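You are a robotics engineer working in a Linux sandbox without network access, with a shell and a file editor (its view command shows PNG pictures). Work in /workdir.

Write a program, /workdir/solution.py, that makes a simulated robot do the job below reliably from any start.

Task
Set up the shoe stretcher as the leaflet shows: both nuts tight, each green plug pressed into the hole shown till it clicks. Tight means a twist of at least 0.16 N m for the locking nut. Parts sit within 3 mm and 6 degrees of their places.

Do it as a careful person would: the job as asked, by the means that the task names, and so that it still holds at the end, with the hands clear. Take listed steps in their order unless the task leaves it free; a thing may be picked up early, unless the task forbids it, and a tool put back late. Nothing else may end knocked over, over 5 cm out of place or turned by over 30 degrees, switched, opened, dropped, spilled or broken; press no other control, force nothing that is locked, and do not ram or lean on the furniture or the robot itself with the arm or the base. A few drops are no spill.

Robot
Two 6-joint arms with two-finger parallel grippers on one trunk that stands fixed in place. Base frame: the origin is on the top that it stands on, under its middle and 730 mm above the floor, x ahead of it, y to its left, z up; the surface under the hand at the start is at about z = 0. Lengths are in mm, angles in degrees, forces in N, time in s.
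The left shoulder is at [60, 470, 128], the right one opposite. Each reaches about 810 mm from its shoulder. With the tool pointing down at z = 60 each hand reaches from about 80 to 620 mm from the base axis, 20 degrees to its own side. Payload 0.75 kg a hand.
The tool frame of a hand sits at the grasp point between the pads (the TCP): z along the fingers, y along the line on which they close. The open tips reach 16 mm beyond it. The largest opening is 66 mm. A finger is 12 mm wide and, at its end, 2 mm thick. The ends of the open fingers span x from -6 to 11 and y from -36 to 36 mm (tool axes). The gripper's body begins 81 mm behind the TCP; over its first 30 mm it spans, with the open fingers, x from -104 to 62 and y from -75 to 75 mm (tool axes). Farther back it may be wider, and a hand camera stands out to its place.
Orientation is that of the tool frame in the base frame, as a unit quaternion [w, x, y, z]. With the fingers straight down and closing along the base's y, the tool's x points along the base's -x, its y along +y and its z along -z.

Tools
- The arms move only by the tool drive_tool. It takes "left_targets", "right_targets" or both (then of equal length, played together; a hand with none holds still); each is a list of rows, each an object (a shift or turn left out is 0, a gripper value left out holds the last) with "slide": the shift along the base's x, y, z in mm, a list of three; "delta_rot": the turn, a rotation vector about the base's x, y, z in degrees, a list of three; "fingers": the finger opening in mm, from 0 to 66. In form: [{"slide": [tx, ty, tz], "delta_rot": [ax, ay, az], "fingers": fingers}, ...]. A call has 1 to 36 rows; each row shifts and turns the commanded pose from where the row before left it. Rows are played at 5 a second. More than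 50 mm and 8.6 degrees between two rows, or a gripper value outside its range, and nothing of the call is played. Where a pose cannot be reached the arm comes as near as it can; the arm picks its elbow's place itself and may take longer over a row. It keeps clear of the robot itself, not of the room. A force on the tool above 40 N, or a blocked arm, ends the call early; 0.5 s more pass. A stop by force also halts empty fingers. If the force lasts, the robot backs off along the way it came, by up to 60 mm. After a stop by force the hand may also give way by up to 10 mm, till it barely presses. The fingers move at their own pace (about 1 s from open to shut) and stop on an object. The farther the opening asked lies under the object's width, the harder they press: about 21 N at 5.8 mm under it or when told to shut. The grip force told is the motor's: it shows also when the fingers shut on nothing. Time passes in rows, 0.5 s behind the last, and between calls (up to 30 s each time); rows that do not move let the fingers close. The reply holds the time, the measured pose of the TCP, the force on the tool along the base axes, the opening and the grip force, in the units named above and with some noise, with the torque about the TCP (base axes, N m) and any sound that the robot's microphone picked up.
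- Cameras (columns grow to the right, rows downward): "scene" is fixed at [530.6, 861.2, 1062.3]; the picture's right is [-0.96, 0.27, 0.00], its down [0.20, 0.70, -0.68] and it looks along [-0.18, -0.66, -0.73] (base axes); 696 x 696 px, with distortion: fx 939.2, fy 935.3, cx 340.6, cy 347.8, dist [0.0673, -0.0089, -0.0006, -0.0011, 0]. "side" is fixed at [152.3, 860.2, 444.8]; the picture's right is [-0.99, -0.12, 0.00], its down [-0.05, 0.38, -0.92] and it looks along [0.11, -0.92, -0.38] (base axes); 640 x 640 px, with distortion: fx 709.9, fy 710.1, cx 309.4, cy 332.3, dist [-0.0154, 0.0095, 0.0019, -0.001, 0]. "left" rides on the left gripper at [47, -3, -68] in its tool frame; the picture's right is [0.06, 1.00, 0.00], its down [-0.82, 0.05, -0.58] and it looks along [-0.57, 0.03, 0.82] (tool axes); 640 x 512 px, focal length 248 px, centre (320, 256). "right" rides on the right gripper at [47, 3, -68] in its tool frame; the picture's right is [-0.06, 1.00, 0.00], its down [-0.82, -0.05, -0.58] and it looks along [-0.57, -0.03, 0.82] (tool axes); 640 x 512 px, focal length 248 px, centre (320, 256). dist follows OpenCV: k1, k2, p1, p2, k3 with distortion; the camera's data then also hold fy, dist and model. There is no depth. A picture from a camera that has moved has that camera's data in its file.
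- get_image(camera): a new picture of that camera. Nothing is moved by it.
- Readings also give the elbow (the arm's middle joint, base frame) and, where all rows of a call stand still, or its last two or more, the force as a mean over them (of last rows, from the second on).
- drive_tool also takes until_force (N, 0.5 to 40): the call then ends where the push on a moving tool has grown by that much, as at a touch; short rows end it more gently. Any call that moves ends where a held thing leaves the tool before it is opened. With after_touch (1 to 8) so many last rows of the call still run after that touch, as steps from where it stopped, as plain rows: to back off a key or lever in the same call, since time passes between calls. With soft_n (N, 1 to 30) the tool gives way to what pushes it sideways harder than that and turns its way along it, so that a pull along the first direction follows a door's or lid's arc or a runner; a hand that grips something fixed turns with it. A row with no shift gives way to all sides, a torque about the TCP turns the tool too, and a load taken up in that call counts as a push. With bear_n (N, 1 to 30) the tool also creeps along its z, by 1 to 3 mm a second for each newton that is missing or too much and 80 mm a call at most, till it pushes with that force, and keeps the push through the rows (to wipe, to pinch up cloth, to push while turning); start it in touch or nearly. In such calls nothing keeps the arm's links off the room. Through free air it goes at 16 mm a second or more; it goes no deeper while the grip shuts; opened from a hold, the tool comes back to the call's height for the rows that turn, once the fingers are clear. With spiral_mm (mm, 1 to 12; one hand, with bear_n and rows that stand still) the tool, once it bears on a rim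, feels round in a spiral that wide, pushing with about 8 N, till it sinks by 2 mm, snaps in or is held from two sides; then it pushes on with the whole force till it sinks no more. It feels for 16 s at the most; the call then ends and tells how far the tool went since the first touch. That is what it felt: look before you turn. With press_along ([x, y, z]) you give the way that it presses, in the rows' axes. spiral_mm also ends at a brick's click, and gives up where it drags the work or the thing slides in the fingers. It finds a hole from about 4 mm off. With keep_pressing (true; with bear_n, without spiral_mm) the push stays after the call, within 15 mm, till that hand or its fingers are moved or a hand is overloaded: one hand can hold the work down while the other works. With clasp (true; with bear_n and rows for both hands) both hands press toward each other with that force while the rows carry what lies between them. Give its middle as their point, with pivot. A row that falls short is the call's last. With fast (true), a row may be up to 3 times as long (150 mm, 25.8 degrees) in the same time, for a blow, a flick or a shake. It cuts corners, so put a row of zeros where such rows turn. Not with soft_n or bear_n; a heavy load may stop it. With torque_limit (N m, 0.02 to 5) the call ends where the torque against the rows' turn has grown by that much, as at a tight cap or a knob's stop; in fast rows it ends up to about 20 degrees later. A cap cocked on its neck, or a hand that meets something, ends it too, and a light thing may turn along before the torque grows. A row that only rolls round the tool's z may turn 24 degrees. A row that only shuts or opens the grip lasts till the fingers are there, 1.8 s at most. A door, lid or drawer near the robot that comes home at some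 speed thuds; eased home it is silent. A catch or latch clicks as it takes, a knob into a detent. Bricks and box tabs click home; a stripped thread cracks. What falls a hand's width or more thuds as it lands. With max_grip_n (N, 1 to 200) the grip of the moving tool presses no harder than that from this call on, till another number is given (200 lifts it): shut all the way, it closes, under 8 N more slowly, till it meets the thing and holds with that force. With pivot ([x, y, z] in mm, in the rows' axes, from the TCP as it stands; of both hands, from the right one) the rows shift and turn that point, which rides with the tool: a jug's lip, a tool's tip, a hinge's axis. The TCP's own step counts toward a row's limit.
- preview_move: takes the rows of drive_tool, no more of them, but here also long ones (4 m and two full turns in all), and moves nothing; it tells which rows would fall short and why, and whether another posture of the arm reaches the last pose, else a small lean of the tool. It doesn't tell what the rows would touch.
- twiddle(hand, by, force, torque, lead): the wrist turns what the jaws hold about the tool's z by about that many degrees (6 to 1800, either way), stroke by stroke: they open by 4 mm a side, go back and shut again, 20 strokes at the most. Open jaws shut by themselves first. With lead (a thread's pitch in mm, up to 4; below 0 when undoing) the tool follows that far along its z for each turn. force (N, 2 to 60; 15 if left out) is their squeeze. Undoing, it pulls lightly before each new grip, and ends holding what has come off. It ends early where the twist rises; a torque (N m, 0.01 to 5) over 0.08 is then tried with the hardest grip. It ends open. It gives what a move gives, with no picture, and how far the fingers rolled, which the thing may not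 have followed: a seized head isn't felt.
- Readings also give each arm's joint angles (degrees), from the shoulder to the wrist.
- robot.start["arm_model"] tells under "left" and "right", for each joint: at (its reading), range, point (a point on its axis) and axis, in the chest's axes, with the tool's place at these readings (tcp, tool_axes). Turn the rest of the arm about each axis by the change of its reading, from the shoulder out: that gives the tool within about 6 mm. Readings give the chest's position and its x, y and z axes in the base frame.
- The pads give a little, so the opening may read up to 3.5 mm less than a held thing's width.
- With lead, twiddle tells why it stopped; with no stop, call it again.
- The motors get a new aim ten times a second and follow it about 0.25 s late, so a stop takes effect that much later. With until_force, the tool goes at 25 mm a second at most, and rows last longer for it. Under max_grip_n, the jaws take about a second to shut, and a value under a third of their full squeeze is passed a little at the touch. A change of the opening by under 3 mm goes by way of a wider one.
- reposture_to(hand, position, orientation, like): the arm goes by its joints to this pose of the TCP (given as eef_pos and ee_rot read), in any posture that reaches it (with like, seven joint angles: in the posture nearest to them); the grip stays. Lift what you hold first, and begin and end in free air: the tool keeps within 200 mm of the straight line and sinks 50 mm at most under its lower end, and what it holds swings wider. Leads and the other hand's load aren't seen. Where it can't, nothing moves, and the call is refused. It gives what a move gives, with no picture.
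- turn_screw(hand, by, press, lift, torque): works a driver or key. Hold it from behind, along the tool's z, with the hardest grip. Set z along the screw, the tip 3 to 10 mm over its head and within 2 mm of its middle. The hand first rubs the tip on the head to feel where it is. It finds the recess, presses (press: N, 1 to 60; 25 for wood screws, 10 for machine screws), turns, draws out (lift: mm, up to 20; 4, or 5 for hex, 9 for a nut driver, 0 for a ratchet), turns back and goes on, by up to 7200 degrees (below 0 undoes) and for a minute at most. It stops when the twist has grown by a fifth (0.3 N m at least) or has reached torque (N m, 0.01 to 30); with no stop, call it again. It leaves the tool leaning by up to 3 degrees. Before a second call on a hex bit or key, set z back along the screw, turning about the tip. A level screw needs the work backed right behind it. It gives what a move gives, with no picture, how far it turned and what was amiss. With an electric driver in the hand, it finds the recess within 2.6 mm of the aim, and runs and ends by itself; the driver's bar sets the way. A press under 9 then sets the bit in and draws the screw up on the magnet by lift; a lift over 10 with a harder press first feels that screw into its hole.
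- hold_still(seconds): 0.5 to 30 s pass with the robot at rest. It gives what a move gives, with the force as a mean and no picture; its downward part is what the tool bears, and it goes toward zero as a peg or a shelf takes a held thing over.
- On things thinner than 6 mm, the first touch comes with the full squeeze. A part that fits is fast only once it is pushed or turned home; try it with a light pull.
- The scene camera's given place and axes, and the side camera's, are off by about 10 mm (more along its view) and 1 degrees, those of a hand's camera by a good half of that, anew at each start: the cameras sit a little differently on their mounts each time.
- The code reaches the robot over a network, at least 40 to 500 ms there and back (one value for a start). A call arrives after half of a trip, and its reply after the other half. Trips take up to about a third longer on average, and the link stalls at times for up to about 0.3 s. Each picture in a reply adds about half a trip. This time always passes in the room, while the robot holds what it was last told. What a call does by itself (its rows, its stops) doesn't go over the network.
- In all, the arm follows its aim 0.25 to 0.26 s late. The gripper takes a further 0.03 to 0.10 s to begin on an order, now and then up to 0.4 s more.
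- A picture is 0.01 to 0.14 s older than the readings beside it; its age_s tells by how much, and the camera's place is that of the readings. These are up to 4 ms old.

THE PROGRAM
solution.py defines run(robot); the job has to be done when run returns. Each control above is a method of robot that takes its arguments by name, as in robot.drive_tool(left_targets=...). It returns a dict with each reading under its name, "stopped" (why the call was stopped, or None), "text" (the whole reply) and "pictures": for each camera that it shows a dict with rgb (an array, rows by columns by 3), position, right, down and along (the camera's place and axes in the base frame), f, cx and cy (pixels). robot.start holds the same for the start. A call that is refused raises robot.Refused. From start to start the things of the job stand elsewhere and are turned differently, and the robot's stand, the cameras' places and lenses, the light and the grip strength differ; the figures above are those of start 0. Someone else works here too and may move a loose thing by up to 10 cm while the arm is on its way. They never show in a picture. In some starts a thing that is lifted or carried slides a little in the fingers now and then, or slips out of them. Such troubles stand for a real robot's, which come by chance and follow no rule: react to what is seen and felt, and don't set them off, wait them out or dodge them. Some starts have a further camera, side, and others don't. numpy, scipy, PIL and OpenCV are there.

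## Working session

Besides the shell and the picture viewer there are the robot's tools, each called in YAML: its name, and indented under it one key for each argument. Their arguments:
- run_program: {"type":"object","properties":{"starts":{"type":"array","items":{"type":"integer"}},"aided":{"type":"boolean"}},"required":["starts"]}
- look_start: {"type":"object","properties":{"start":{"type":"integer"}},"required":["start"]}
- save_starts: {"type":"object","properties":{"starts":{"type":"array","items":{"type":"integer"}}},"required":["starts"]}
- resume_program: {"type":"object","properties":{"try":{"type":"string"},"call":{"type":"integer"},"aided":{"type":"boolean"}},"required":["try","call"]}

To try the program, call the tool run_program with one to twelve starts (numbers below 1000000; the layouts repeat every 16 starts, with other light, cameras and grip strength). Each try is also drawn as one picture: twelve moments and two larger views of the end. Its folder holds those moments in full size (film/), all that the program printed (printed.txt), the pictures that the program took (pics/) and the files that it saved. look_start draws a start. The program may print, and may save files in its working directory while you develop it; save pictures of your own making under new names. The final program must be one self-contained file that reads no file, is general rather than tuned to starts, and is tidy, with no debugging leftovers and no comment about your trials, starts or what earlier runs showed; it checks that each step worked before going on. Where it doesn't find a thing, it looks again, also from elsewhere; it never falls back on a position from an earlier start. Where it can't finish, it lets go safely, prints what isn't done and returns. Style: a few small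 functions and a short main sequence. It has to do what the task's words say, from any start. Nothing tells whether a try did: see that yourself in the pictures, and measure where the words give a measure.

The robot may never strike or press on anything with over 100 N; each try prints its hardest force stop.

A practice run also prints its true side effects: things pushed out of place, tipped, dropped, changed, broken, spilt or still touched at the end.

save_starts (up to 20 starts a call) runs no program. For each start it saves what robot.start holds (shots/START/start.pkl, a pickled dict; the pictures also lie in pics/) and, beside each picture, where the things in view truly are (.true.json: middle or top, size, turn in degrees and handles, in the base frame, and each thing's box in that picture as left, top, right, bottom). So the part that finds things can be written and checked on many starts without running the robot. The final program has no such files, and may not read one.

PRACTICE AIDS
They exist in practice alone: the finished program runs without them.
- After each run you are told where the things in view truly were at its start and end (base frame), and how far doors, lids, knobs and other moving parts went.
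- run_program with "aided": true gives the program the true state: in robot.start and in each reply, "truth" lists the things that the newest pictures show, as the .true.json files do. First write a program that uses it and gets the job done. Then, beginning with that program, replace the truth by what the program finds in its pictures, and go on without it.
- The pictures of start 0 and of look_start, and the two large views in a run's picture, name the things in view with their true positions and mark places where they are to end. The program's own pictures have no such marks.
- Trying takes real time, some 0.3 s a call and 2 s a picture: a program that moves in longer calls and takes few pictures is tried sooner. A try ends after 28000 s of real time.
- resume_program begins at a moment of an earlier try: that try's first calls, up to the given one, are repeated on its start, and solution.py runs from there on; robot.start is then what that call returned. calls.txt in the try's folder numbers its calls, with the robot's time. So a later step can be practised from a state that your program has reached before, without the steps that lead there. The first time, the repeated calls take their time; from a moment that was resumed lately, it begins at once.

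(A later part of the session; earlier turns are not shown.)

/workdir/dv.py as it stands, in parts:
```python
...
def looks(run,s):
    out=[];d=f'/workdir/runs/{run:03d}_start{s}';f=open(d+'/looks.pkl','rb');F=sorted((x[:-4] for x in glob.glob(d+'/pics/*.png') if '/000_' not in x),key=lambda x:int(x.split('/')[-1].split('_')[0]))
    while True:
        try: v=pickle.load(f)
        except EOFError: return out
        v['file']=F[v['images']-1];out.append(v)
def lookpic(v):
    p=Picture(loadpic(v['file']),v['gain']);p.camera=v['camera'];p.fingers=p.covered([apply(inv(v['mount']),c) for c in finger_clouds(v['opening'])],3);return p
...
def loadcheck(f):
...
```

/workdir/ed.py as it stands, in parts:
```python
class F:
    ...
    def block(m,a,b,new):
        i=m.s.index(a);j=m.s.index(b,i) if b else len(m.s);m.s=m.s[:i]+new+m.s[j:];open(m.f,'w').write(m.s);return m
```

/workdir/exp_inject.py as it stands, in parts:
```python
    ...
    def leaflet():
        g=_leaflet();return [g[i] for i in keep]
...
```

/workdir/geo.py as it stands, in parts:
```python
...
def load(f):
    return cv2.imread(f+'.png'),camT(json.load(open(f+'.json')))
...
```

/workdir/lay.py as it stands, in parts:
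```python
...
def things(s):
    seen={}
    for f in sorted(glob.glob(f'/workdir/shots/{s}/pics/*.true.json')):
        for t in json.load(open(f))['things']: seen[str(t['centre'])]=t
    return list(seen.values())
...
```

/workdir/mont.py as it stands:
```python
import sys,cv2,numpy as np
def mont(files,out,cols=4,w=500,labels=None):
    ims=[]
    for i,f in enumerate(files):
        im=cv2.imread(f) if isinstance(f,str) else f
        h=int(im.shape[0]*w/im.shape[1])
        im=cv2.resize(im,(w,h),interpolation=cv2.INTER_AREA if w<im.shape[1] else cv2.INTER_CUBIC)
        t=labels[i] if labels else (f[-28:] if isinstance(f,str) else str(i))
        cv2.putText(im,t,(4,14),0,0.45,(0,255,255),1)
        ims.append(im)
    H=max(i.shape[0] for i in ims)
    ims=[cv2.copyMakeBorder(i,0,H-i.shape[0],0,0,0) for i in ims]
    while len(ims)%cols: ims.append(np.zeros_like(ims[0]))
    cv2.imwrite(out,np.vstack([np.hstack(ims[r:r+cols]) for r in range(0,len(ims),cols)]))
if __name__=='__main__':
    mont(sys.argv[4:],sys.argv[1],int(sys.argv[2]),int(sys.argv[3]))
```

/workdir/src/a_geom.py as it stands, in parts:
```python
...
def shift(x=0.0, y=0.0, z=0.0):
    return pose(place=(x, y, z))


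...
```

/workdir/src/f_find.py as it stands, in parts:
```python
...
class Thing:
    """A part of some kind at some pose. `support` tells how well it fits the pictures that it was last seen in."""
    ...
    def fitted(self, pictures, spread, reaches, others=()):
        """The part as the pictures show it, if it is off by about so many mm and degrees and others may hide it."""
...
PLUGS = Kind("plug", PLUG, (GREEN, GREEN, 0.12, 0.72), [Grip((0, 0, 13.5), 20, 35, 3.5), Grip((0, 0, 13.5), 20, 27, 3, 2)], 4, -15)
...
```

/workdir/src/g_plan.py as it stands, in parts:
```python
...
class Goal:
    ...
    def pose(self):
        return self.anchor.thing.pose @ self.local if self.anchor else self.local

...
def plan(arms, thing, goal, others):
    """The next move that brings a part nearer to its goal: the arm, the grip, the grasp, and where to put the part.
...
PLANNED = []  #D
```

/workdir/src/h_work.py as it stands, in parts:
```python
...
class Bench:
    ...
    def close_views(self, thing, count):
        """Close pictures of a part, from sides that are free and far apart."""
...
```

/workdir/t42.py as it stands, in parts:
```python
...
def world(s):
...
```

```bash
cd /workdir && sed -n 1,45p runs/027_start87/log.txt | cut -c1-200
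```

```text
      look#1 left sup 0.76 n 398 [ 0.3 -0.3 -1.6  0.2 -0.2 -0.3] moving 0.46
      look#2 left sup 0.76 n 445 [ 0.2 -0.2 -0.1  0.1  0.1 -0. ] moving 0.42
      look#3 left sup 0.84 n 354 [-1.2  0.3  0.4  0.1 -0.4  0. ] moving 0.41
      look#5 right sup 0.69 n 483 [-2.8 -1.8  0.4 -0.4  0.1 -0. ] moving 0.15
  survey 0 [('dark heel block', 62.0, -354.0, 30.0, 1, 0.83), ('long dark toe block', 29.0, -188.0, 39.0, 0, 0.97), ('short dark toe block', 39.0, -267.0, 39.0, 0, 0.92), ('long pale toe block', 29.0,
CHECK call 45 cpu 27
  move t94 pale heel block left [  2.1   0.3   1.8 -15.    0. ] [ 62. 356.  32.] -> [95. 72. 40.] tilt 0
    #17 pale heel block sup 0.93 at [ 59.4 354.7  12. ] t1 d [-0.7 -1.   0.2 -1.2  0.2 -0.8] | true [0.8 0.  0. ] t0 y-90
    #18 pale heel block sup 0.84 at [ 59.2 354.9  12.4] t1 d [-0.2  0.2  0.4  0.2 -0.1 -0.1] | true [ 1.1 -0.1 -0.4] t0 y-90
    at [ 0.3  0.2  1.  -0.  -0.   0.2]
    shut [ 1.6  0.   0.9 -0.2 -0.3 -0.2] open 51.0 grip 32.8 F [-1.6 -0.1  8.2]
    #19 held sup 0.85 d [-7.9 -0.2  4.7  0.3 -6.5  0.1] off [ 8.8 -0.  72.6 -0.4 -6.6 -0.1] | true [-0.3 -0.1 -0.7] t7 y-90
      relocate 0.34 233
      look#20 left sup 0.79 n 241 [-3.5  2.8 -3.4  0.4  0.3  0.1] moving 0.88
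    #20 held sup 0.84 d [0.  0.  0.  0.  0.1 0.1] off [-7.3  9.1 87.1  0.   0.1 -0.2] | true [ 0.5 -0.1  0.9] t1 y-90
      relocate 0.36 219
      relocate 0.44 227
      look#21 left sup 0.63 n 219 [ 3.7 -3.4  5.6 -0.4 -0.3 -0.2] moving 0.26
    #21 held sup 0.85 d [-0.  -0.1  0.   0.1 -0.  -0. ] off [ 4.  -4.  62.3 -0.9 -0.6 -0.2] | true [-0.6  1.7 -0.3] t2 y-89
      lower [ 4.  -4.  61.9 -0.9 -0.6 -0.2] F 1.9
      lower [-0.3  2.3 60.6  0.3  0.8  0.2] F -1.8
      lower [ 0.7 -0.2 60.4  0.6  0.4  0.4] F -0.8
      lower [-0.5  1.5 59.3 -0.2  1.4 -0.1] F 0.6
      lower [-0.3 -0.3 41.2  0.7  2.  -0. ] F 5.1
      lower [-1.7 -1.4 41.4  0.8  2.3 -0.1] F 5.3
      lower [-2.1 -0.1 41.3  1.7  1.4 -0.5] F 2.0
      lower [ 1.6 -0.1 40.4  1.7  0.4  0. ] F 7.4
      lower [-1.  -0.4 40.7  1.8  1.1 -0. ] F -2.3
      lower [ 0.3 -1.  40.9  1.8  1.   0.1] F 4.0
      lower [-0.2 -0.3 40.4  2.1  0.7  0.1] F 11.5
      lower [-0.1 -0.3 40.4  2.1  0.7 -0. ] F 11.8
      lower [-0.1 -0.4 40.4  2.1  0.7 -0. ] F 5.6
      lower [-0.1 -0.4 40.3  2.1  0.7 -0. ] F 14.7
      lowered 40.3 open 50.7 grip 32.1 F [ 4.7 -8.8 14.7]
    peck (0, 0) gap 40.3 open 50.7 grip 32.2 F [-0.5  1.  -0.2]
      relocate 0.33 230
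      look#22 left sup 0.78 n 226 [-2.3  2.7 -2.5 -0.   0.1  0.2] moving 0.08
    #22 held sup 0.84 d [-0.2 -0.  -0.5  0.3 -0.4 -0. ] off [-9.3  8.2 61.   2.1  0.9  0. ] | true [ 0.2  0.5 -0.9] t2 y-89
  TROUBLE the pale heel block does not go in
      look#23 left sup 0.94 n 388 [ 2.8 -2.9 -0.7 -0.1 -0.  -0.4] moving 0.32
    #23 held sup 0.87 d [-0.   0.2 -0.1 -0.4 -0.1 -0.1] off [ 4.2 -2.9 25.1 -0.6 -0.5 -0.5] | true [-1.  -0.3 -0.1] t1 y-180
    #24 held sup 0.87 d [-0.   0.   0.  -0.1 -0.  -0. ] off [ 0.5 -0.5  8.7  0.1 -0.3 -0.3] | true [-1.4 -0.5  0.3] t0 y-180
      lower [ 0.5 -0.4  8.8  0.1 -0.3 -0.3] F 1.5
      lower [-0.8  1.1  5.3  0.6 -0.3 -0.4] F 0.0
      lower [-0.6 -0.5  3.3  0.  -0.2  0.1] F 1.2
```

```bash
cd /workdir && python3 - <<'EOF'
from dv import *
for v in looks(27,87):
    if 17<=v['n']<=32: print(v['n'],v['call'],v['hand'],v['angles'].round(1),v['tool'][:3,3].round(1),v['tool'][:3,2].round(2),'%.2f'%v['support'])
b,g=loadcheck('runs/027_start87/check45.pkl');print(b.arms[0].errors.round(1))
EOF
sed -n 45,75p runs/027_start87/log.txt | cut -c1-170 | grep -v "lower "
```

```text
17 48 left [ 30.7   1.9 118.1  -9.5  45.9  37.1] [ 49.6 356.1  82.9] [ 0.26  0.01 -0.97] 1.04
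18 52 left [ 29.7   5.9 119.9  -9.5  39.3  36.7] [ 56.1 355.5  52.1] [ 0.26 -0.01 -0.96] 1.02
19 58 left [ 53.6  47.   34.1 -10.7  87.4  52.2] [ 97.7  72.3 142.9] [ 0.26 -0.01 -0.96] 0.73
20 63 left [ 52.2  52.2  19.7  -5.5 100.2  49.6] [ 85.3  81.2 157.9] [ 0.15  0.   -0.99] 0.79
21 68 left [52.2 53.  24.1 -5.5 94.4 50.5] [ 96.1  68.6 132.7] [ 0.16 -0.01 -0.99] 0.63
22 105 left [52.7 54.  21.8 -6.3 99.4 50.3] [ 83.8  79.1 131.6] [ 0.13  0.05 -0.99] 0.78
23 115 left [84.7 39.8 63.2  1.8 65.9 -6.3] [-234.1  -34.3   55.4] [ 0.01 -0.15 -0.99] 0.94
24 118 left [85.  40.6 64.8  1.9 64.2 -5.8] [-237.6  -32.3   39. ] [ 0.01 -0.14 -0.99] 0.96
25 134 left [84.9 38.6 63.3  2.  68.6 -5.9] [-238.4  -26.4   64.8] [ 0.   -0.13 -0.99] 0.93
26 136 left [84.  32.5 74.4  4.8 56.4 -7.6] [-238.   -22.7   68.1] [-0.02 -0.25 -0.97] 0.93
27 141 left [84.2 36.  74.6  4.2 52.3 -7.5] [-237.   -30.3   36.1] [-0.02 -0.26 -0.97] 0.95
28 150 left [ 53.8  46.4  35.1 -10.9  88.   52.7] [ 93.6  75.1 143.8] [ 0.26  0.01 -0.97] 0.75
29 157 left [ 53.8  46.5  37.2 -11.3  85.   52.7] [ 97.4  72.1 132. ] [ 0.27  0.   -0.96] 0.76
30 160 left [ 53.7  46.6  38.5 -10.8  84.2  53.1] [ 95.7  72.2 123.4] [ 0.26  0.01 -0.97] 0.76
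31 193 left [ 54.7  45.3  45.1 -11.1  79.5  55.1] [ 86.7  70.4 101.4] [ 0.26  0.01 -0.97] 0.78
32 198 right [  8.4   6.7 111.    3.1  62.7  11.4] [  62.4 -354.    81.3] [ 0.01 -0.02 -1.  ] 1.00
[-10.2 -27.3  -0.1  -0.    0.   -0.3   0.6  -1.6   1.7  -1.8   1.4   1.2   0.1   0.    0.2   0.2   0.2  -0.    0.5   0.    0.1   0.1   0.   -0.   -0.    0.1]
      lowered -0.1 open 50.7 grip 31.7 F [-0.4  4.9  2.3]
    peck (0, 0) gap -0.1 open 50.7 grip 31.7 F [-0.4  4.9  2.3]
    #25 pale heel block sup 0.92 at [-238.7  -33.3   -0.4] t1 d [-0.7  0.9 -0.4 -0.   1.  -0.3] | true [-0.6  0.1  0.4] t0 y-180
CHECK call 134 cpu 31
  move t195 pale heel block left [  3.2   0.3   2.9 -15.    0. ] [-238.  -35.   20.] -> [95. 72. 40.] tilt 1
    #26 pale heel block sup 0.92 at [-238.8  -33.3   -0.3] t1 d [-0.  -0.1  0.1 -0.  -0.1 -0. ] | true [-0.5  0.1  0.3] t0 y-180
      look#27 left sup 0.95 n 368 [ 0.6  0.1 -0.2  0.   0.   0. ] moving 0.40
    #27 pale heel block sup 0.88 at [-237.8  -33.5   -0.5] t0 d [ 1.  -0.1 -0.2  0.  -0.5 -0.1] | true [-1.3  0.2  0.5] t0 y-180
    at [-0.4  0.2 -1.9 -0.1 -0.2 -0.1]
    shut [-0.   0.1 -1.7 -0.1 -0.5  0. ] open 50.8 grip 33.3 F [ 0.6 -2.4  0. ]
    #28 held sup 0.85 d [-0.   0.   0.1 -0.5  0.2 -0.2] off [-2.5  3.2 78.5  0.4  0.2  0.5] | true [ 0.6 -0.1 -0.5] t1 y-89
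    #29 held sup 0.83 d [ 0.  -0.1 -0.   0.2 -0.  -0. ] off [ 1.7 -0.  66.6 -0.  -0.6 -0.1] | true [-0.3  0.   0.4] t1 y-90
    #30 held sup 0.83 d [ 0.  -0.  -0.   0.1  0.   0. ] off [-0.4  0.1 58.2  0.1  0.1  0.1] | true [ 0.5 -0.  -0.2] t0 y-89
      lowered 26.2 open 50.8 grip 32.5 F [-0.2 -1.3  1.2]
    peck (0, 0) gap 26.2 open 50.8 grip 32.5 F [-0.2 -1.3  1.2]
    down [ 0.4 -0.3  0.   0.4  0.2  0.1] open 50.8 grip 32.7 F [  7.2 -10.6   1.9]
    #31 pale heel block sup 0.84 at [95.5 71.4 40.1] t0 d [ 0.5 -0.6  0.1 -0.4 -0.   0.1] | true [-0.3  0.4 -0.1] t0 y-89
```

```bash
cd /workdir && grep -c "relocate" runs/02[67]*/log.txt | grep -v ":0"; grep -H "does not go in" runs/02[3-7]*/log.txt | cut -c1-120; cat lay.py | head -20
```

```text
runs/027_start87/log.txt:4
runs/024_start57/log.txt:  TROUBLE the plug does not go in
runs/024_start61/log.txt:  TROUBLE the plug does not go in
runs/026_start82/log.txt:  TROUBLE the plug does not go in
runs/026_start82/log.txt:  TROUBLE the plug does not go in
runs/026_start82/log.txt:  TROUBLE the plug does not go in
runs/026_start83/log.txt:  TROUBLE the plug does not go in
runs/027_start84/log.txt:  TROUBLE the plug does not go in
runs/027_start85/log.txt:  TROUBLE the plug does not go in
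runs/027_start87/log.txt:  TROUBLE the pale heel block does not go in
import json,glob,sys
def things(s):
    seen={}
    for f in sorted(glob.glob(f'/workdir/shots/{s}/pics/*.true.json')):
        for t in json.load(open(f))['things']: seen[str(t['centre'])]=t
    return list(seen.values())
if __name__=='__main__':
  for s in range(16):
    print(s,' | '.join('%s %d,%d,%d%s%s'%(''.join(w[0] for w in t['name'].split()),*t['centre'],' y%d'%t['yaw'] if 'block' in t['name'] else '',' t%d'%t['tilt'] if t['tilt'] else '') for t in things(s) if any(k in t['name'] for k in('block','nut','plug','leaf'))))
```

```bash
cd /workdir && cat > t75.py <<'EOF'
# all parts at their real start places (as inspected in real runs), with calibrated arms: can they be viewed and planned?
from dv import *
from t42 import world
import t42
for d in sorted(glob.glob('runs/02[67]_start*'))[int(sys.argv[1])::2]:
    s=int(d.split('start')[1])%16
    c=min(int(x.split('check')[1][:-4]) for x in glob.glob(d+'/check*.pkl'))
    b,goals=loadcheck(f'{d}/check{c}.pkl');things=b.things=world(s)[1];out=''
    b.view=lambda arm,tool,l=None:(arm.name,tool)
    for g in goals:
        C=[t for t in things if t.kind is g.kind and all(t is not h.thing for h in goals)]
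        if not C: out+=' miss';g.thing=Thing(g.kind,g.pose);continue
        th=max(C,key=lambda t:g.pose[1,3]*t.middle[1])
        if g.kind.round:
            try: b.close_views(th,3)
            except Trouble: out+=' NOVIEW'
        things.remove(th)
        m=plan(b.arms,th,g,things);out+=' %s%.0f%s'%(m[0].name[0],PLANNED[0],"'"*PLANNED[4]) if m else ' NONE%s'%th.middle.round()
        g.thing=Thing(g.kind,g.pose);things.append(g.thing)
    print(d[5:],s,out,flush=True)
EOF
(python3 t75.py 0 > o0.txt & python3 t75.py 1 > o1.txt; wait); cat o0.txt o1.txt | sort -k2 -n;  for r in runs/026_start{72,73,74,75,76,77,78,79,80,81,82,83}; do echo $r $(grep "  move t" $r/log.txt | sed 's/.*\(left\|right\) \[ *\([0-9.]*\).*/\1\2/' | sed 's/left/l/;s/right/r/'); done
```

```text
026_start80 0  l3 r0 r25' l3 l0 l1 r0 r1 r0 r1 l1 l1
026_start81 1  l3 r0 r0 l2 l0 l1 r0 r1 r14 r1 l1 l38
026_start82 2  l1 r0 r1 l1 l0 l1 r0 r1 r0 r1 l1 l1
026_start83 3  l2 r0 r0 l2 l0 l1 r0 r1 r13 r1 l1 l1
027_start84 4  l8 r0 r0 r2 l3 l1 r0 r1 r0 r1 l1 r0
027_start85 5  l2 r0 r22 l2 l0 l1 r0 r1 r27 r1 l2 l1
027_start86 6  l0 r1 r1 l1 l0 l1 r0 r1 r1 r2 l1 l1
027_start87 7  l2 r0 r6 l5 l0 l1 r0 r1 r0 r1 l1 r0
026_start72 8  l2 r0 r0 l2 l0 l15 r0 r1 r1 r1 l1 r0
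027_start88 8  l2 r0 r0 l2 l0 l1 r0 r1 r1 r1 l1 r0
026_start73 9  l1 r0 r1 l1 l0 l1 r0 r1 r20 r1 l1 l0
027_start89 9  l1 r0 r1 l1 l0 l1 r0 r1 r20 r1 l1 l0
026_start74 10  l3 r0 r0 l2 l0 l1 r0 r1 r0 r1 l1 r0
027_start90 10  l3 r0 r0 l2 l0 l1 r0 r1 r0 r1 l1 r0
026_start75 11  l3 r0 r0 l2 l0 l1 r0 r1 r0 r10 l1 r0
027_start91 11  l3 r0 r0 l2 l0 l1 r0 r1 r0 r10 l1 r0
026_start76 12  l2 r0 r0 l27 l0 l1 r0 r1 r1 r1 l1 l1
027_start92 12  l2 r0 r0 l27 l0 l1 r0 r1 r1 r1 l1 l1
026_start77 13  l7 r0 r19 l5 l3 l1 r0 r1 r1 r1 l1 r0
027_start93 13  l7 r0 r1 l5 l3 l1 r0 r1 r1 r1 l1 r0
026_start78 14  l2 r0 r0 l2 l0 l1 r0 r1 r27 r1 l1 r0
027_start94 14  l2 r0 r0 l2 l0 l1 r0 r1 r27 r1 l1 r0
026_start79 15  l0 r0 r1 l1 l0 l1 r0 r3' r0 r1 l27 l1
027_start95 15  l0 r0 r1 l1 l0 l1 r0 r3' r0 r1 l27 l1
runs/026_start72 l2.5 r0. r0.6 l2.4 l0.2 l14.9 l0.6 r0.1 r0.6 r0.5 r0.7 l0.7 r0.6
runs/026_start73 l0.7 r0.5 r1.1 l1.5 l0.2 l0.7 r0.1 r0.8 r13.5 r0.5 r0.7 l0.6 l0.6
runs/026_start74 l2.7 r0. r0.6 l2.4 l0.2 l0.8 r0.2 r0.6 r0.5 r27.4 r13.6 r0.5 r1. l0.6 r0.5
runs/026_start75 l2.7 r0. r0.6 l2.2 l0.3 l0.5 l1.4 r0. r0.4 r1.2 r0.5 r27.2 r13.6 r0.5 r1.7 r4. r3.8 r5.4 r5.4 l0.6 r0.5
runs/026_start76 l2.2 r0. r0.5 r0.4 l22.1 l15. l2.5 l0.1 l0.7 r0.1 r0.6 r0.6 r1. l0.6 l0.6
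runs/026_start77 l7.6 r0. r12.8 r0.5 l4.8 l2.5 l1.4 r0. r0.5 r1.5 r2. r0.8 l0.6 r0.4
runs/026_start78 l2.3 r0. r0.6 l2.2 l0.2 l0.6 r0.1 r1.1 r27.3 r1.1 r13.8 r0.7 l0.7 r0.5
runs/026_start79 l0.4 r0.5 r0.9 r1.1 l1.2 l0.1 l0.6 r0.1 r12. r0.5 r1.3 l27.1 l13.4 l0.9 l0.5
runs/026_start80 l2.5 r0. r25.2 r13.3 r0.5 l2.9 l0.2 l1.1 r0.1 r0.6 r0.5 r0.7 r27.7 r13.9 r0.7 l0.6 l0.7
runs/026_start81 l2.6 r0. r0.6 l2.3 l0.2 l1.1 r0.1 r1. r13.4 r0.5 r0.8 l0.7 l36.7 l27.4 l13.7 l0.6
runs/026_start82 l0.7 r0.3 r0.8 l1.2 l0.1 l1.1 r0. r1.2 r0.5 r23.8 r10.7 r0.5 r0.7 l0.6 l1.9
runs/026_start83 l2.5 r0. r0.8 l2.4 l0.2 l1.1 r0.1 r0.7 r13.6 r0.5 r0.8 r0.8 l0.6 l0.7
```

```bash
cd /workdir && sed -n 338,408p runs/026_start82/log.txt | grep -v "look#\|CHECK" | cut -c1-170 | awk '/lower /{n++; l=$0; next} {if(n){print l, "(" n ")"; n=0} print}'
```

```text
GOAL short dark toe block t1063
      sunk 1.04 1.01 [ 0.9 -1.   1.3]
    #85 plug sup 1.04 at [ -57.9 -344.3   11.2] t0 d [-0.9  1.3 -3.4] | true [ 0.9 -0.7  0.9] t0
  move t1085 plug right [ 0.5  0.1  0.4 -7.5  0. ] [ -58. -344.   26.] -> [-32. -97.  71.] tilt 0
    #86 plug sup 1.05 at [ -56.3 -344.9   11.2] t0 d [ 1.6 -0.7  0. ] | true [-0.7 -0.   0.9] t0
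    #87 plug sup 1.05 at [ -56.4 -345.    11.5] t0 d [-0.1 -0.   0.3] | true [-0.6 -0.   0.6] t0
    at [-0.1  0.6  0.4 -0.2  0.1 -0. ]
    shut [ 0.2  1.  -0.4 -0.   0.1 -0.3] open 18.3 grip 31.1 F [ 2.3 -0.2  5. ]
    #88 held sup 1.03 d [ 0.7 -0.  -1.2 -0.   0.8 -0. ] off [-3.9  0.5 29.1 -0.2  1.   0.1] | true [ 0.8  0.1 -1.6] t1
    #88 short dark toe block sup 0.81 at [ 10.4 -82.3  38.8] t2 d [-0.8 -0.3  0.7 -0.3 -0.1 -0.4] | true [-0.  -0.1  1.2] t0 y-90
    #89 held sup 1.03 d [ 0.4  0.1 -0.9 -0.1  0.7 -0. ] off [-0.3 -0.4 12.9  0.1  0.4 -0. ] | true [ 1.3 -0.1 -3.1] t1
    #89 short dark toe block sup 0.78 at [ 10.2 -82.2  39.1] t2 d [-0.2  0.1  0.3 -0.1  0.1  0.1] | true [ 0.2 -0.2  0.8] t0 y-90
      lower [-0.4  0.4  6.7 -1.1 -0.1  0.2] F 13.8 (8)
      lowered 6.7 open 18.3 grip 30.8 F [-3.5 -2.6 13.8]
    peck (0, 0) gap 6.7 open 18.3 grip 30.6 F [-2.4 -3.6 -3.2]
    #90 held sup 1.03 d [ 0.3  0.  -0.5  0.   0.5 -0. ] off [-1.8 -0.6 18.9 -1.5  1.   0.1] | true [ 1.9  0.7 -3.4] t3
    #91 held sup 1.03 d [ 0.1  0.  -0.1  0.   0.2 -0. ] off [ 0.5 -0.2 14.6 -0.1 -0.1 -0.2] | true [ 1.8  0.5 -3.1] t2
    #92 held sup 1.03 d [ 0.1 -0.  -0.1 -0.   0.1 -0. ] off [ 0.1 -0.7 22.2 -0.   0.  -0.3] | true [ 1.2  0.  -3.8] t2
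    #93 held sup 1.03 d [ 0. -0.  0. -0.  0. -0.] off [ 0.2 -1.  12.4  0.2 -0.1  0.1] | true [ 2.1  0.4 -3. ] t2
  TROUBLE the plug does not go in
   [632 drive_tool t1161] stopped in row 5 (right hand): the force on the tool passed its limit at 45 N (the readings are from after the stop); the commanded pose is now 
  TROUBLE stopped in row 5 (right hand): the force on the tool passed its limit at 45 N (the readings are from after the stop); the commanded pose is now the measured one
   [637 drive_tool t1171] stopped in row 5 (right hand): the force on the tool passed its limit at 41 N (the readings are from after the stop); the commanded pose is now 
  TROUBLE stopped in row 5 (right hand): the force on the tool passed its limit at 41 N (the readings are from after the stop); the commanded pose is now the measured one
    #94 held sup 1.03 d [-0.1 -0.1  0.6  0.   0.1 -0. ] off [ 2.2  2.6 37.   1.3 -0.6  0.1] | true [ 0.9  1.6 -1.9] t1
   [644 drive_tool t1186] stopped in row 4 (right hand): the force on the tool passed its limit at 45 N (the readings are from after the stop); the commanded pose is now 
   [647 drive_tool t1191] stopped in row 4 (right hand): the force on the tool passed its limit at 42 N (the readings are from after the stop); the commanded pose is now 
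    #95 held sup 1.04 d [-0.1  0.1  0.3 -0.   0.1  0. ] off [ 0.8  4.8 36.2  2.9 -0.2  0.5] | true [ 1.2  1.7 -2.1] t3
   [653 drive_tool t1200] stopped in row 4 (right hand): the force on the tool passed its limit at 42 N (the readings are from after the stop); the commanded pose is now 
   [656 drive_tool t1204] stopped in row 3 (right hand): the force on the tool passed its limit at 41 N (the readings are from after the stop); the commanded pose is now 
  TROUBLE the plug does not go in
    #96 held sup 0.74 d [-0.1 -0.   1.4 -0.   3.4  0.2] off [15.3  8.9 39.8 -0.  -1.1  0.7] | true [-0.1  1.1  1.3] t20
   [666 drive_tool t1223] stopped in row 4 (right hand): the force on the tool passed its limit at 43 N (the readings are from after the stop); the commanded pose is now 
   [669 drive_tool t1228] stopped in row 3 (right hand): the force on the tool passed its limit at 41 N (the readings are from after the stop); the commanded pose is now 
    #97 held sup 0.32 d [ 0.1 -0.1  0.  -0.   0.1 -0. ] off [29.8 16.7 32.8  1.7 -6.6 -0.5] | true [-0.6  0.7  3.3] t40
   [675 drive_tool t1236] stopped in row 4 (right hand): the force on the tool passed its limit at 44 N (the readings are from after the stop); the commanded pose is now 
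   [678 drive_tool t1241] stopped in row 3 (right hand): the force on the tool passed its limit at 48 N (the readings are from after the stop); the commanded pose is now 
  TROUBLE the plug does not go in
    #98 held sup 0.46 d [ 2.3 -0.4 -4.5  0.2 -0.1  0. ] off [-2.7 -1.5 26.3  0.4 -0.2  0.1] | true [-0.3  0.6 -0.2] t55
    #99 held sup 0.40 d [ 0.4 -0.1 -0.4  0.   0.3  0. ] off [ 0.4 -0.5  8.9 -0.2  0.2  0.3] | true [-3.4 -0.6  3.2] t55
      lower [ 0.2 -1.5 -4.1 -1.1  0.   0.1] F 1.7 (3)
      lowered -4.1 open 18.4 grip 31.2 F [0.8 9.2 1.7]
    peck (0, 0) gap -4.1 open 18.4 grip 31.2 F [0.8 9.2 1.7]
    #100 plug sup 0.77 at [-209.   138.7   -2.5] t0 d [-2.9 -3.2 -2.5] | true [-2.1 -0.7  0.6] t45
    #102 short dark toe block sup 0.00 at [  4.9 -76.8  41.1] t3 d [-5.2  5.4  2.   4.  -1.3 -1.5] | true [  68.4 -121.4  -34.5] t98 y-59
  TROUBLE the short dark toe block is not where it was
```

```bash
cd /workdir && for s in 84 85; do echo == $s; awk '/GOAL short dark toe/{f=1} f' runs/027_start$s/log.txt | grep -v "look#\|CHECK\|lower \|lowered\|  at \|shut\|hardest press of base, trunk or arm so far: [0-9]* N$" | grep -v " plug sup\|toe block sup" | cut -c1-150 | head -60; done
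```

```text
== 84
GOAL short dark toe block t1504
      sunk 1.05 1.02 [ 0.5 -0.5  1. ]
  move t1531 plug right [ 0.4  0.1  0.4 -7.5  0. ] [ -21. -278.   26.] -> [-32. -97.  74.] tilt 0
    #98 held sup 1.03 d [ 0.6  0.1 -1.  -0.   0.6  0. ] off [-2.4 -2.2 28.4  0.3  0.7  0.7] | true [ 1.   1.1 -2.1] t1
    #99 held sup 1.04 d [ 0.5 -0.  -0.7  0.   0.5 -0. ] off [-0.5  0.3 15.5 -0.1  0.4  0.2] | true [ 1.6  0.6 -2.5] t1
INJECTED
    peck (0, 0) gap 7.0 open 18.6 grip 32.8 F [-0.1  0.2  3.2]
    risen? 16.9 of 18.6 sup 0.92 | true [-1.3  1.  -2.8] t2 y-90
    plug at [-0.3 -0.2  6.9]
   [906 drive_tool t1671] heard: snap
    pressed [False, True] gap -0.3
    plug at [-0.7 -0.8  3.7]
GOAL plug t1686
      sunk 1.04 0.96 [-0.6 -1.1  0.9]
  move t1714 plug right [ 0.7  0.1  0.7 -7.5  0. ] [ -69. -213.   26.] -> [-74. -47.  66.] tilt 0
    #109 held sup 1.02 d [ 1.1  0.1 -1.  -0.   0.6 -0. ] off [-1.   1.5 29.2  0.3  0.3 -0.2] | true [-0.6  0.2 -0.3] t3
    #110 held sup 1.04 d [ 0.6 -0.1 -0.7 -0.   0.4 -0. ] off [-0.7 -0.4 14.7  0.1  0.7  0. ] | true [-0.   0.3 -1.2] t2
INJECTED
    peck (0, 0) gap 7.0 open 18.6 grip 33.1 F [0.6 0.  0.4]
    risen? 16.2 of 18.8 sup 0.82 | true [ 0.  -0.7 -2.3] t4 y-90
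    plug at [-0.   0.3  4.5]
   [1016 drive_tool t1850] heard: snap
    pressed [False, True] gap -1.7
    plug at [-0.6 -0.8  2.1]
GOAL plug t1870
      sunk 1.05 1.03 [0.7 0.2 0.6]
  move t1898 plug left [ 0.5  0.1  0.4 -7.5  0. ] [-147.  250.   26.] -> [-75.  97.  64.] tilt 0
    #120 held sup 1.02 d [ 0.5  0.1 -0.2 -0.   0.   0. ] off [-2.3 -0.3 29.4 -0.2  0.2 -0.3] | true [ 0.4 -0.6 -0.4] t1
    #121 held sup 1.03 d [ 0.1 -0.  -0.1  0.  -0.1 -0. ] off [ 0.8 -0.1 14.1 -0.3 -0.3 -0.3] | true [ 0.3 -0.6 -0.7] t0
INJECTED
    peck (0, 0) gap 7.0 open 18.8 grip 32.8 F [-0.8  2.7 -0.7]
    risen? 18.5 of 20.4 sup 0.52 | true [ 2.4 -0.4 -4.9] t6 y-90
    #123 held sup 1.02 d [-0.1 -0.   0.  -0.1  0.1  0. ] off [ 1.3  1.7 18.6  2.6 -0.9  0.3] | true [ 0.8 -0.9  0.1] t3
    #124 held sup 1.03 d [ 0.1 -0.  -0.   0.   0.3 -0. ] off [ 0.2  0.2 14.6  0.1 -0.3 -0.1] | true [ 0.5 -0.8 -0.5] t0
    risen? 13.5 of 8.5 sup 0.53 | true [ 1.9 -0.6  2.7] t7 y-90
    #126 held sup 1.04 d [ 0.1 -0.  -0.   0.1  0.2 -0. ] off [-0.8  0.1 21.6  0.2  0.3  0.1] | true [ 0.5 -0.7 -0.5] t0
    #127 held sup 1.03 d [ 0.  -0.   0.1  0.1  0.3 -0. ] off [ 0.  -0.1 12.7 -0.2  0.2 -0.3] | true [ 0.6 -0.5 -0.6] t0
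    risen? 15.3 of 10.3 sup 0.63 | true [ 2.9 -0.6  0.8] t8 y-91
  TROUBLE the plug does not go in
    #129 held sup 1.03 d [ 0.  -0.   0.   0.   0.3 -0. ] off [ 3.2 -0.2 25.8 -0.4  0.1 -0. ] | true [ 0.8  0.2 -0.7] t1
   [1107 drive_tool t2005] heard: snap
   [1108 drive_tool t2006] stopped in row 3 (left hand): the force on the tool passed its limit at 46 N (the readings are from after the stop); the co
  TROUBLE stopped in row 3 (left hand): the force on the tool passed its limit at 46 N (the readings are from after the stop); the commanded pose is n
   [1113 drive_tool t2021] heard: pop
    #130 held sup 1.04 d [ 0.3  0.1 -0.3 -0.2  0.8  0. ] off [-6.8 -4.  36.9 -0.8  0.5 -0.7] | true [-0.3 -0.1 -0.8] t2
   [1115 drive_tool t2024] stopped in row 5 (left hand): the force on the tool passed its limit at 42 N (the readings are from after the stop); the co
  TROUBLE stopped in row 5 (left hand): the force on the tool passed its limit at 42 N (the readings are from after the stop); the commanded pose is n
    #131 held sup 1.03 d [-0.3 -0.   0.2 -0.  -0.3  0. ] off [ 1.6  1.2 27.1 -0.4 -0.9 -0.1] | true [ 0.6 -1.2 -1. ] t2
    #132 held sup 1.03 d [-0.  -0.   0.1 -0.  -0.1  0. ] off [-0.6  0.6  9.   0.  -0.1  0.1] | true [ 1.6 -1.6 -0.9] t1
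    peck (0, 0) gap 0.3 open 18.9 grip 32.6 F [-0.7  0.1  2.6]
  TROUBLE the short pale toe block is not where it was
  survey 0 []
  survey 1 [('short pale toe block', -194.0, 46.0, 38.0, 19, 0.94)]
  move t2149 short pale toe block right [  4.2   2.9   1.3 -10.    0. ] [-194.   46.   38.] -> [10. 81. 40.] tilt 19
    #148 held sup 0.83 d [-1.1  0.4 -0.6 -1.5  0.1  0.4] off [ 1.   0.8 33.5 -1.3 -0.3 -0.4] | true [ 0.   0.1 -0.5] t2 y-90
    #149 held sup 0.86 d [-0.   0.1 -0.1 -0.3  0.   0.1] off [-0.2  0.3 19.3 -0.3  0.2  0.2] | true [ 0.2 -0.2 -0.3] t1 y-90
    peck (0, 0) gap 2.5 open 36.2 grip 32.9 F [-4.5 -8.   0.2]
    down [-0.3 -0.4  0.5  0.1  0.1 -0.1] open 36.2 grip 32.9 F [ 6.7 10.8  3.1]
GOAL short pale toe block t2226
      sunk 1.05 1.01 [-0.   0.4 -0.1]
== 85
GOAL short dark toe block t943
      sunk 0.93 0.81 [-0.5 -0.5 -0.2]
  move t965 plug right [  27.     2.6    4.3 -142.5    0. ] [  79. -472.    7.] -> [  -0. -370.   22.] tilt 180
      TIGHT ROUTE 239 [13. 34.] [ 124. -434.   75.] [ 116. -481.   52.]
      TIGHT ROUTE 9252 [48. 38.] [  89. -474.   41.] [  -0. -366.   55.]
    #101 held sup 0.93 d [ 0.1  0.1  0.6  0.  -1.8 -0. ] off [-0.3  0.9 21.9  1.5 -0.2 -0.2] | true [ 0.3 -2.5 -0.1] t89
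    #102 held sup 0.94 d [-0.  -0.   0.2  0.  -0.5 -0. ] off [ 0.8  1.5  7.2  0.8 -0.1 -0.3] | true [ 0.2 -3.1 -0.2] t91
    peck (0, 0) gap 0.3 open 18.3 grip 32.6 F [-0.8 -0.6  2.1]
      TIGHT ROUTE 3958 [31.  8.] [  -1. -396.   58.] [  29. -407.   80.]
      sunk 0.97 0.88 [-0.6  0.6  0.6]
  move t1033 plug right [ 13.3   2.2   3.7 -52.5   0. ] [   1. -358.   21.] -> [   0. -244.   12.] tilt 90
    #109 held sup 0.81 d [ 0.7  0.   0.4 -0.   1.6  0. ] off [-1.   2.3 21.4  1.7  0.7 -0.1] | true [-1.2  1.1 -0.2] t2
    #110 held sup 0.84 d [ 0.1 -0.  -0.1  0.   0.5 -0. ] off [-1.   0.   7.3  0.6  0.3  0.1] | true [-1.1  1.1 -0.2] t4
    peck (0, 0) gap 0.1 open 18.6 grip 33.3 F [-0.7 -2.3  1.9]
      sunk 1.04 1.00 [-0.  -0.4  0.3]
  move t1108 plug right [ 0.4  0.1  0.3 -7.5  0. ] [  -1. -243.   26.] -> [-33. -98.  74.] tilt 0
    #117 held sup 1.04 d [ 0.4 -0.  -0.5 -0.   0.6  0. ] off [-6.2  0.5 27.   0.   0.7  0.5] | true [ 0.   0.1 -1. ] t1
    #118 held sup 1.04 d [ 0.2 -0.  -0.3 -0.   0.5 -0. ] off [-0.4 -0.6 12.9 -0.5  0.9 -0.1] | true [ 0.4  0.6 -1.1] t0
   [823 drive_tool t1149] heard: snap
INJECTED
    peck (0, 0) gap 7.0 open 18.5 grip 32.8 F [-0.8 -1.2  0. ]
    risen? 20.0 of 22.2 sup 0.89 | true [ 0.5  0.6 -1. ] t1 y-90
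    plug at [-0.4 -0.5  3.8]
    pressed [False, True] gap -1.7
    plug at [-0.5 -0.6  2.3]
GOAL plug t1215
      sunk 1.05 1.00 [-0.5 -0.1  0.5]
  move t1236 plug right [ 0.8  0.1  0.7 -7.5  0. ] [-197. -160.   14.] -> [-74. -47.  66.] tilt 0
    #128 held sup 1.04 d [ 0.5  0.   0.8 -0.   0.1  0. ] off [-3.2 -2.1 26.3  0.   0.2 -0.2] | true [ 1.   0.2 -1.2] t0
    #129 held sup 1.05 d [ 0.   0.  -0.  -0.   0.2 -0. ] off [-0.5 -1.5 12.4 -0.4  0.4 -0.1] | true [ 0.8  0.4 -1.2] t1
   [945 drive_tool t1276] heard: snap
INJECTED
    peck (0, 0) gap 7.0 open 18.8 grip 33.9 F [-0.6 -1.9 -2.6]
    risen? 22.7 of 22.5 sup 0.68 | true [ 0.1 -1.5 -5.2] t5 y-89
    #131 held sup 1.04 d [-0.4  0.   0.2  0.  -0.2  0. ] off [-0.4 -2.2 19.2 -2.1  1.  -0.3] | true [ 0.6 -0.2 -0.7] t2
    #132 held sup 1.04 d [-0.1 -0.   0.2 -0.  -0.1  0. ] off [-0.1 -0.7 14.8 -0.4  0.   0. ] | true [0.5 0.7 0.3] t1
    risen? 8.8 of 8.2 sup 0.41 | true [-1.  -0.7 12.4] t4 y-89
    #134 held sup 1.02 d [-0.  0.  0.  0. -0.  0.] off [-0.9 -1.6 21.6 -0.6  0.2 -0.1] | true [0.3 0.6 0.5] t1
    #135 held sup 1.05 d [ 0.3 -0.2 -0.3  0.1  0.2 -0. ] off [-1.2 -0.2 12.3  0.2  0.2  0.4] | true [ 0.5  0.3 -0.2] t1
    risen? 16.9 of 10.7 sup 0.47 | true [-1.4 -0.1  3.2] t4 y-87
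  TROUBLE the plug does not go in
    #137 held sup 1.05 d [ 0.1  0.1 -0.   0.   0.1  0. ] off [ 1.6  1.9 25.5  0.4 -0.1  0.1] | true [-0.5 -0.8  0.6] t0
   [968 drive_tool t1298] stopped in row 3 (right hand): the force on the tool passed its limit at 44 N (the readings are from after the stop); the co
  TROUBLE stopped in row 3 (right hand): the force on the tool passed its limit at 44 N (the readings are from after the stop); the commanded pose is 
    #138 held sup 1.00 d [ 0.2 -0.  -0.3 -0.   0.2  0. ] off [ 4.1 -1.4 27.7 -0.1 -0.4 -0.6] | true [-0.   0.4 -0.6] t1
   [975 drive_tool t1307] stopped in row 3 (right hand): the force on the tool passed its limit at 58 N (the readings are from after the stop); the co
  TROUBLE stopped in row 3 (right hand): the force on the tool passed its limit at 58 N (the readings are from after the stop); the commanded pose is 
   [979 drive_tool t1314] stopped in row 7 (right hand): the arm was blocked (hand on something outside); the commanded pose is now the measured one
  TROUBLE stopped in row 7 (right hand): the arm was blocked (hand on something outside); the commanded pose is now the measured one
    #139 held sup 0.87 d [ 2.   0.   1.4 -0.1  0.1  0. ] off [ 2.4 -1.4 29.8  0.4 -0.4 -0.3] | true [-0.4 -1.5  0.3] t17
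   [985 drive_tool t1322] stopped in row 3 (right hand): the force on the tool passed its limit at 65 N (the readings are from after the stop); the co
  TROUBLE stopped in row 3 (right hand): the force on the tool passed its limit at 65 N (the readings are from after the stop); the commanded pose is 
   [989 drive_tool t1331] heard: pop
    #140 held sup 0.99 d [ 1.6 -0.3  0.5  0.5  8.5 -0.1] off [-0.2 -1.6 22.1 -7.2  3.9  0.2] | true [-1.5 -2.8  2.2] t18
    #141 held sup 1.00 d [ 0.3  0.  -0.1  0.1  1.3 -0. ] off [ 1.1  0.2  9.4 -0.8  0.4 -0. ] | true [-2.1 -2.3  1.7] t9
    peck (0, 0) gap -0.6 open 18.7 grip 33.0 F [0.5 0.  2.8]
  TROUBLE the plug is not where it was
      TIGHT ROUTE 832 [0 0] [-216.   84.   99.] [ -55. -405.  260.]
  TROUBLE the long dark toe block is not where it was
  survey 0 [('long dark toe block', 20.0, -168.0, 29.0, 92, 0.97)]
```

```bash
cd /workdir && cat t70.py; grep -H "risen" runs/027*/log.txt | cut -c1-120; grep -H "peck" runs/02[67]*/log.txt | grep "open 1[89]" | awk '{print $1, $6}' | sed 's/runs.//;s/.log.txt://' | awk '$2>5' | tr '\n' ';'
```

```text
from dv import *
G=leaflet();PL=[g for g in G if g.anchor]
def test(run,s,n,k,rise):
    v=LL[run,s][n];p=lookpic(v);g=PL[k];block=Thing(g.anchor.kind,g.anchor.pose);carried=Thing(PLUGS,v['tool']@v['held'][1])
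    F=[Thing(block.kind,shift(z=z)@block.pose).fitted([p],(2,2,2,2,2,1),(7,4,2.5),[carried]) for z in (0,rise)]
    tb=[t for t in v['truth'] if t['name']==g.anchor.kind.name][0]
    return 'true rise %d'%(tb['centre'][2]-66),[(round(float(f.support),2),round(float(f.middle[2]-block.middle[2]),1)) for f in F]
LL={(r,s):{v['n']:v for v in looks(r,s)} for r,s in ((26,82),(24,57),(24,61))}
for n in (90,91,92,93): print(82,n,test(26,82,n,0,16))
for n in (120,122,124,128,132): print(57,n,test(24,57,n,2,16))
A=pickle.load(open('tmp/plugaims.pkl','rb'));bad=0;M=[]
for o in A:
    LL[0,0]={0:o['pics'][0]};r=test(0,0,0,o['k'],16)[1];M.append(r[0][0]-r[1][0]);b=max(r)
    if b[1]>4: print('false',o['run'],o['s'],r)
print(np.sort(M)[:8])
runs/027_start84/log.txt:    risen? 16.9 of 18.6 sup 0.92 | true [-1.3  1.  -2.8] t2 y-90
runs/027_start84/log.txt:    risen? 16.2 of 18.8 sup 0.82 | true [ 0.  -0.7 -2.3] t4 y-90
runs/027_start84/log.txt:    risen? 18.5 of 20.4 sup 0.52 | true [ 2.4 -0.4 -4.9] t6 y-90
runs/027_start84/log.txt:    risen? 13.5 of 8.5 sup 0.53 | true [ 1.9 -0.6  2.7] t7 y-90
runs/027_start84/log.txt:    risen? 15.3 of 10.3 sup 0.63 | true [ 2.9 -0.6  0.8] t8 y-91
runs/027_start84/log.txt:    risen? 15.8 of 21.2 sup 0.88 | true [-1.7  1.8 -1.4] t1 y-90
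runs/027_start85/log.txt:    risen? 20.0 of 22.2 sup 0.89 | true [ 0.5  0.6 -1. ] t1 y-90
runs/027_start85/log.txt:    risen? 22.7 of 22.5 sup 0.68 | true [ 0.1 -1.5 -5.2] t5 y-89
runs/027_start85/log.txt:    risen? 8.8 of 8.2 sup 0.41 | true [-1.  -0.7 12.4] t4 y-89
runs/027_start85/log.txt:    risen? 16.9 of 10.7 sup 0.47 | true [-1.4 -0.1  3.2] t4 y-87
026_start82 6.7;027_start84 7.0;027_start84 7.0;027_start84 7.0;027_start84 7.0;027_start85 7.0;027_start85 7.0;
```

```bash
cd /workdir && cat > t76.py <<'EOF'
from dv import *
G=leaflet();PL=[g for g in G if g.anchor]
def test(v,k,spread,reaches,zs):
    p=lookpic(v);g=PL[k];block=Thing(g.anchor.kind,g.anchor.pose);carried=Thing(PLUGS,v['tool']@v['held'][1])
    F=[Thing(block.kind,shift(z=z)@block.pose).fitted([p],spread,reaches,[carried]) for z in zs]
    f=max(F,key=lambda f:f.support)
    return round(float(f.support),2),round(float(f.middle[2]-block.middle[2]),1)
def rise(v,k): 
    return [t for t in v['truth'] if t['name']==PL[k].anchor.kind.name][0]['centre'][2]-66
LL={(r,s):{v['n']:v for v in looks(r,s)} for r,s in ((26,82),(24,57),(27,84),(27,85))}
POS=[(26,82,n,0) for n in (90,91,92,93)]+[(27,84,100,0),(27,84,111,1)]+[(27,84,n,2) for n in (122,123,124,125,126,127,128)]+[(27,85,119,0)]+[(27,85,n,1) for n in (130,131,132,133,134,135,136)]
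NEG=[(LL[24,57][n],2) for n in (120,122,124,128,132)]+[(o['pics'][0],o['k']) for o in pickle.load(open('tmp/plugaims.pkl','rb'))]
print([rise(LL[r,s][n],k) for r,s,n,k in POS])
for cfg in (((2,2,2,2,2,1),(7,4,2.5),(0,16)),((2,2,3,4,4,2),(12,7,4,2.5),(0,8,16)),((3,3,4,5,5,2),(14,8,4,2.5),(0,16))):
    print(cfg);print(' pos',[test(LL[r,s][n],k,*cfg) for r,s,n,k in POS])
    N=np.array([test(v,k,*cfg) for v,k in NEG]);print(' neg n',len(N),'min sup',np.sort(N[:,0])[:4],'max rise',np.sort(N[:,1])[-5:])
EOF
python3 t76.py
```

```text
[12.0, 8.0, 15.0, 5.0, 15.0, 14.0, 13.0, 13.0, 11.0, 16.0, 16.0, 9.0, 16.0, 19.0, 17.0, 18.0, 14.0, 21.0, 21.0, 12.0, 20.0]
((2, 2, 2, 2, 2, 1), (7, 4, 2.5), (0, 16))
 pos [(0.82, 14.0), (0.84, 10.6), (0.8, 16.8), (0.84, 6.9), (0.92, 17.5), (0.88, 16.0), (0.61, 15.5), (0.6, 15.5), (0.61, 14.5), (0.71, 16.2), (0.72, 16.5), (0.6, 13.2), (0.71, 16.3), (0.89, 19.9), (0.9, 16.2), (0.9, 16.1), (0.87, 15.3), (0.89, 19.2), (0.54, 18.6), (0.87, 13.7), (0.49, 17.9)]
 neg n 104 min sup [0.81 0.85 0.89 0.91] max rise [1.5 1.5 2.  2.1 2.8]
((2, 2, 3, 4, 4, 2), (12, 7, 4, 2.5), (0, 8, 16))
 pos [(0.84, 13.4), (0.83, 10.4), (0.81, 16.4), (0.84, 7.1), (0.91, 17.7), (0.89, 9.5), (0.75, 8.9), (0.74, 12.5), (0.74, 11.5), (0.72, 15.8), (0.72, 16.6), (0.74, 9.1), (0.71, 15.7), (0.9, 19.8), (0.9, 14.5), (0.9, 14.5), (0.91, 12.1), (0.89, 17.0), (0.88, 19.0), (0.9, 7.5), (0.87, 17.9)]
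 neg n 104 min sup [0.81 0.84 0.9  0.91] max rise [1.6 2.  2.2 2.2 2.9]
((3, 3, 4, 5, 5, 2), (14, 8, 4, 2.5), (0, 16))
 pos [(0.84, 13.7), (0.83, 10.3), (0.8, 16.8), (0.84, 7.3), (0.92, 17.8), (0.9, 10.3), (0.76, 10.8), (0.77, 11.3), (0.74, 10.3), (0.71, 15.1), (0.7, 15.4), (0.73, 9.9), (0.69, 15.3), (0.89, 19.8), (0.91, 12.2), (0.9, 12.6), (0.91, 10.4), (0.8, 23.7), (0.82, 24.2), (0.91, 8.3), (0.86, 20.8)]
 neg n 104 min sup [0.81 0.85 0.89 0.91] max rise [1.6 1.8 2.  2.1 2.9]
```

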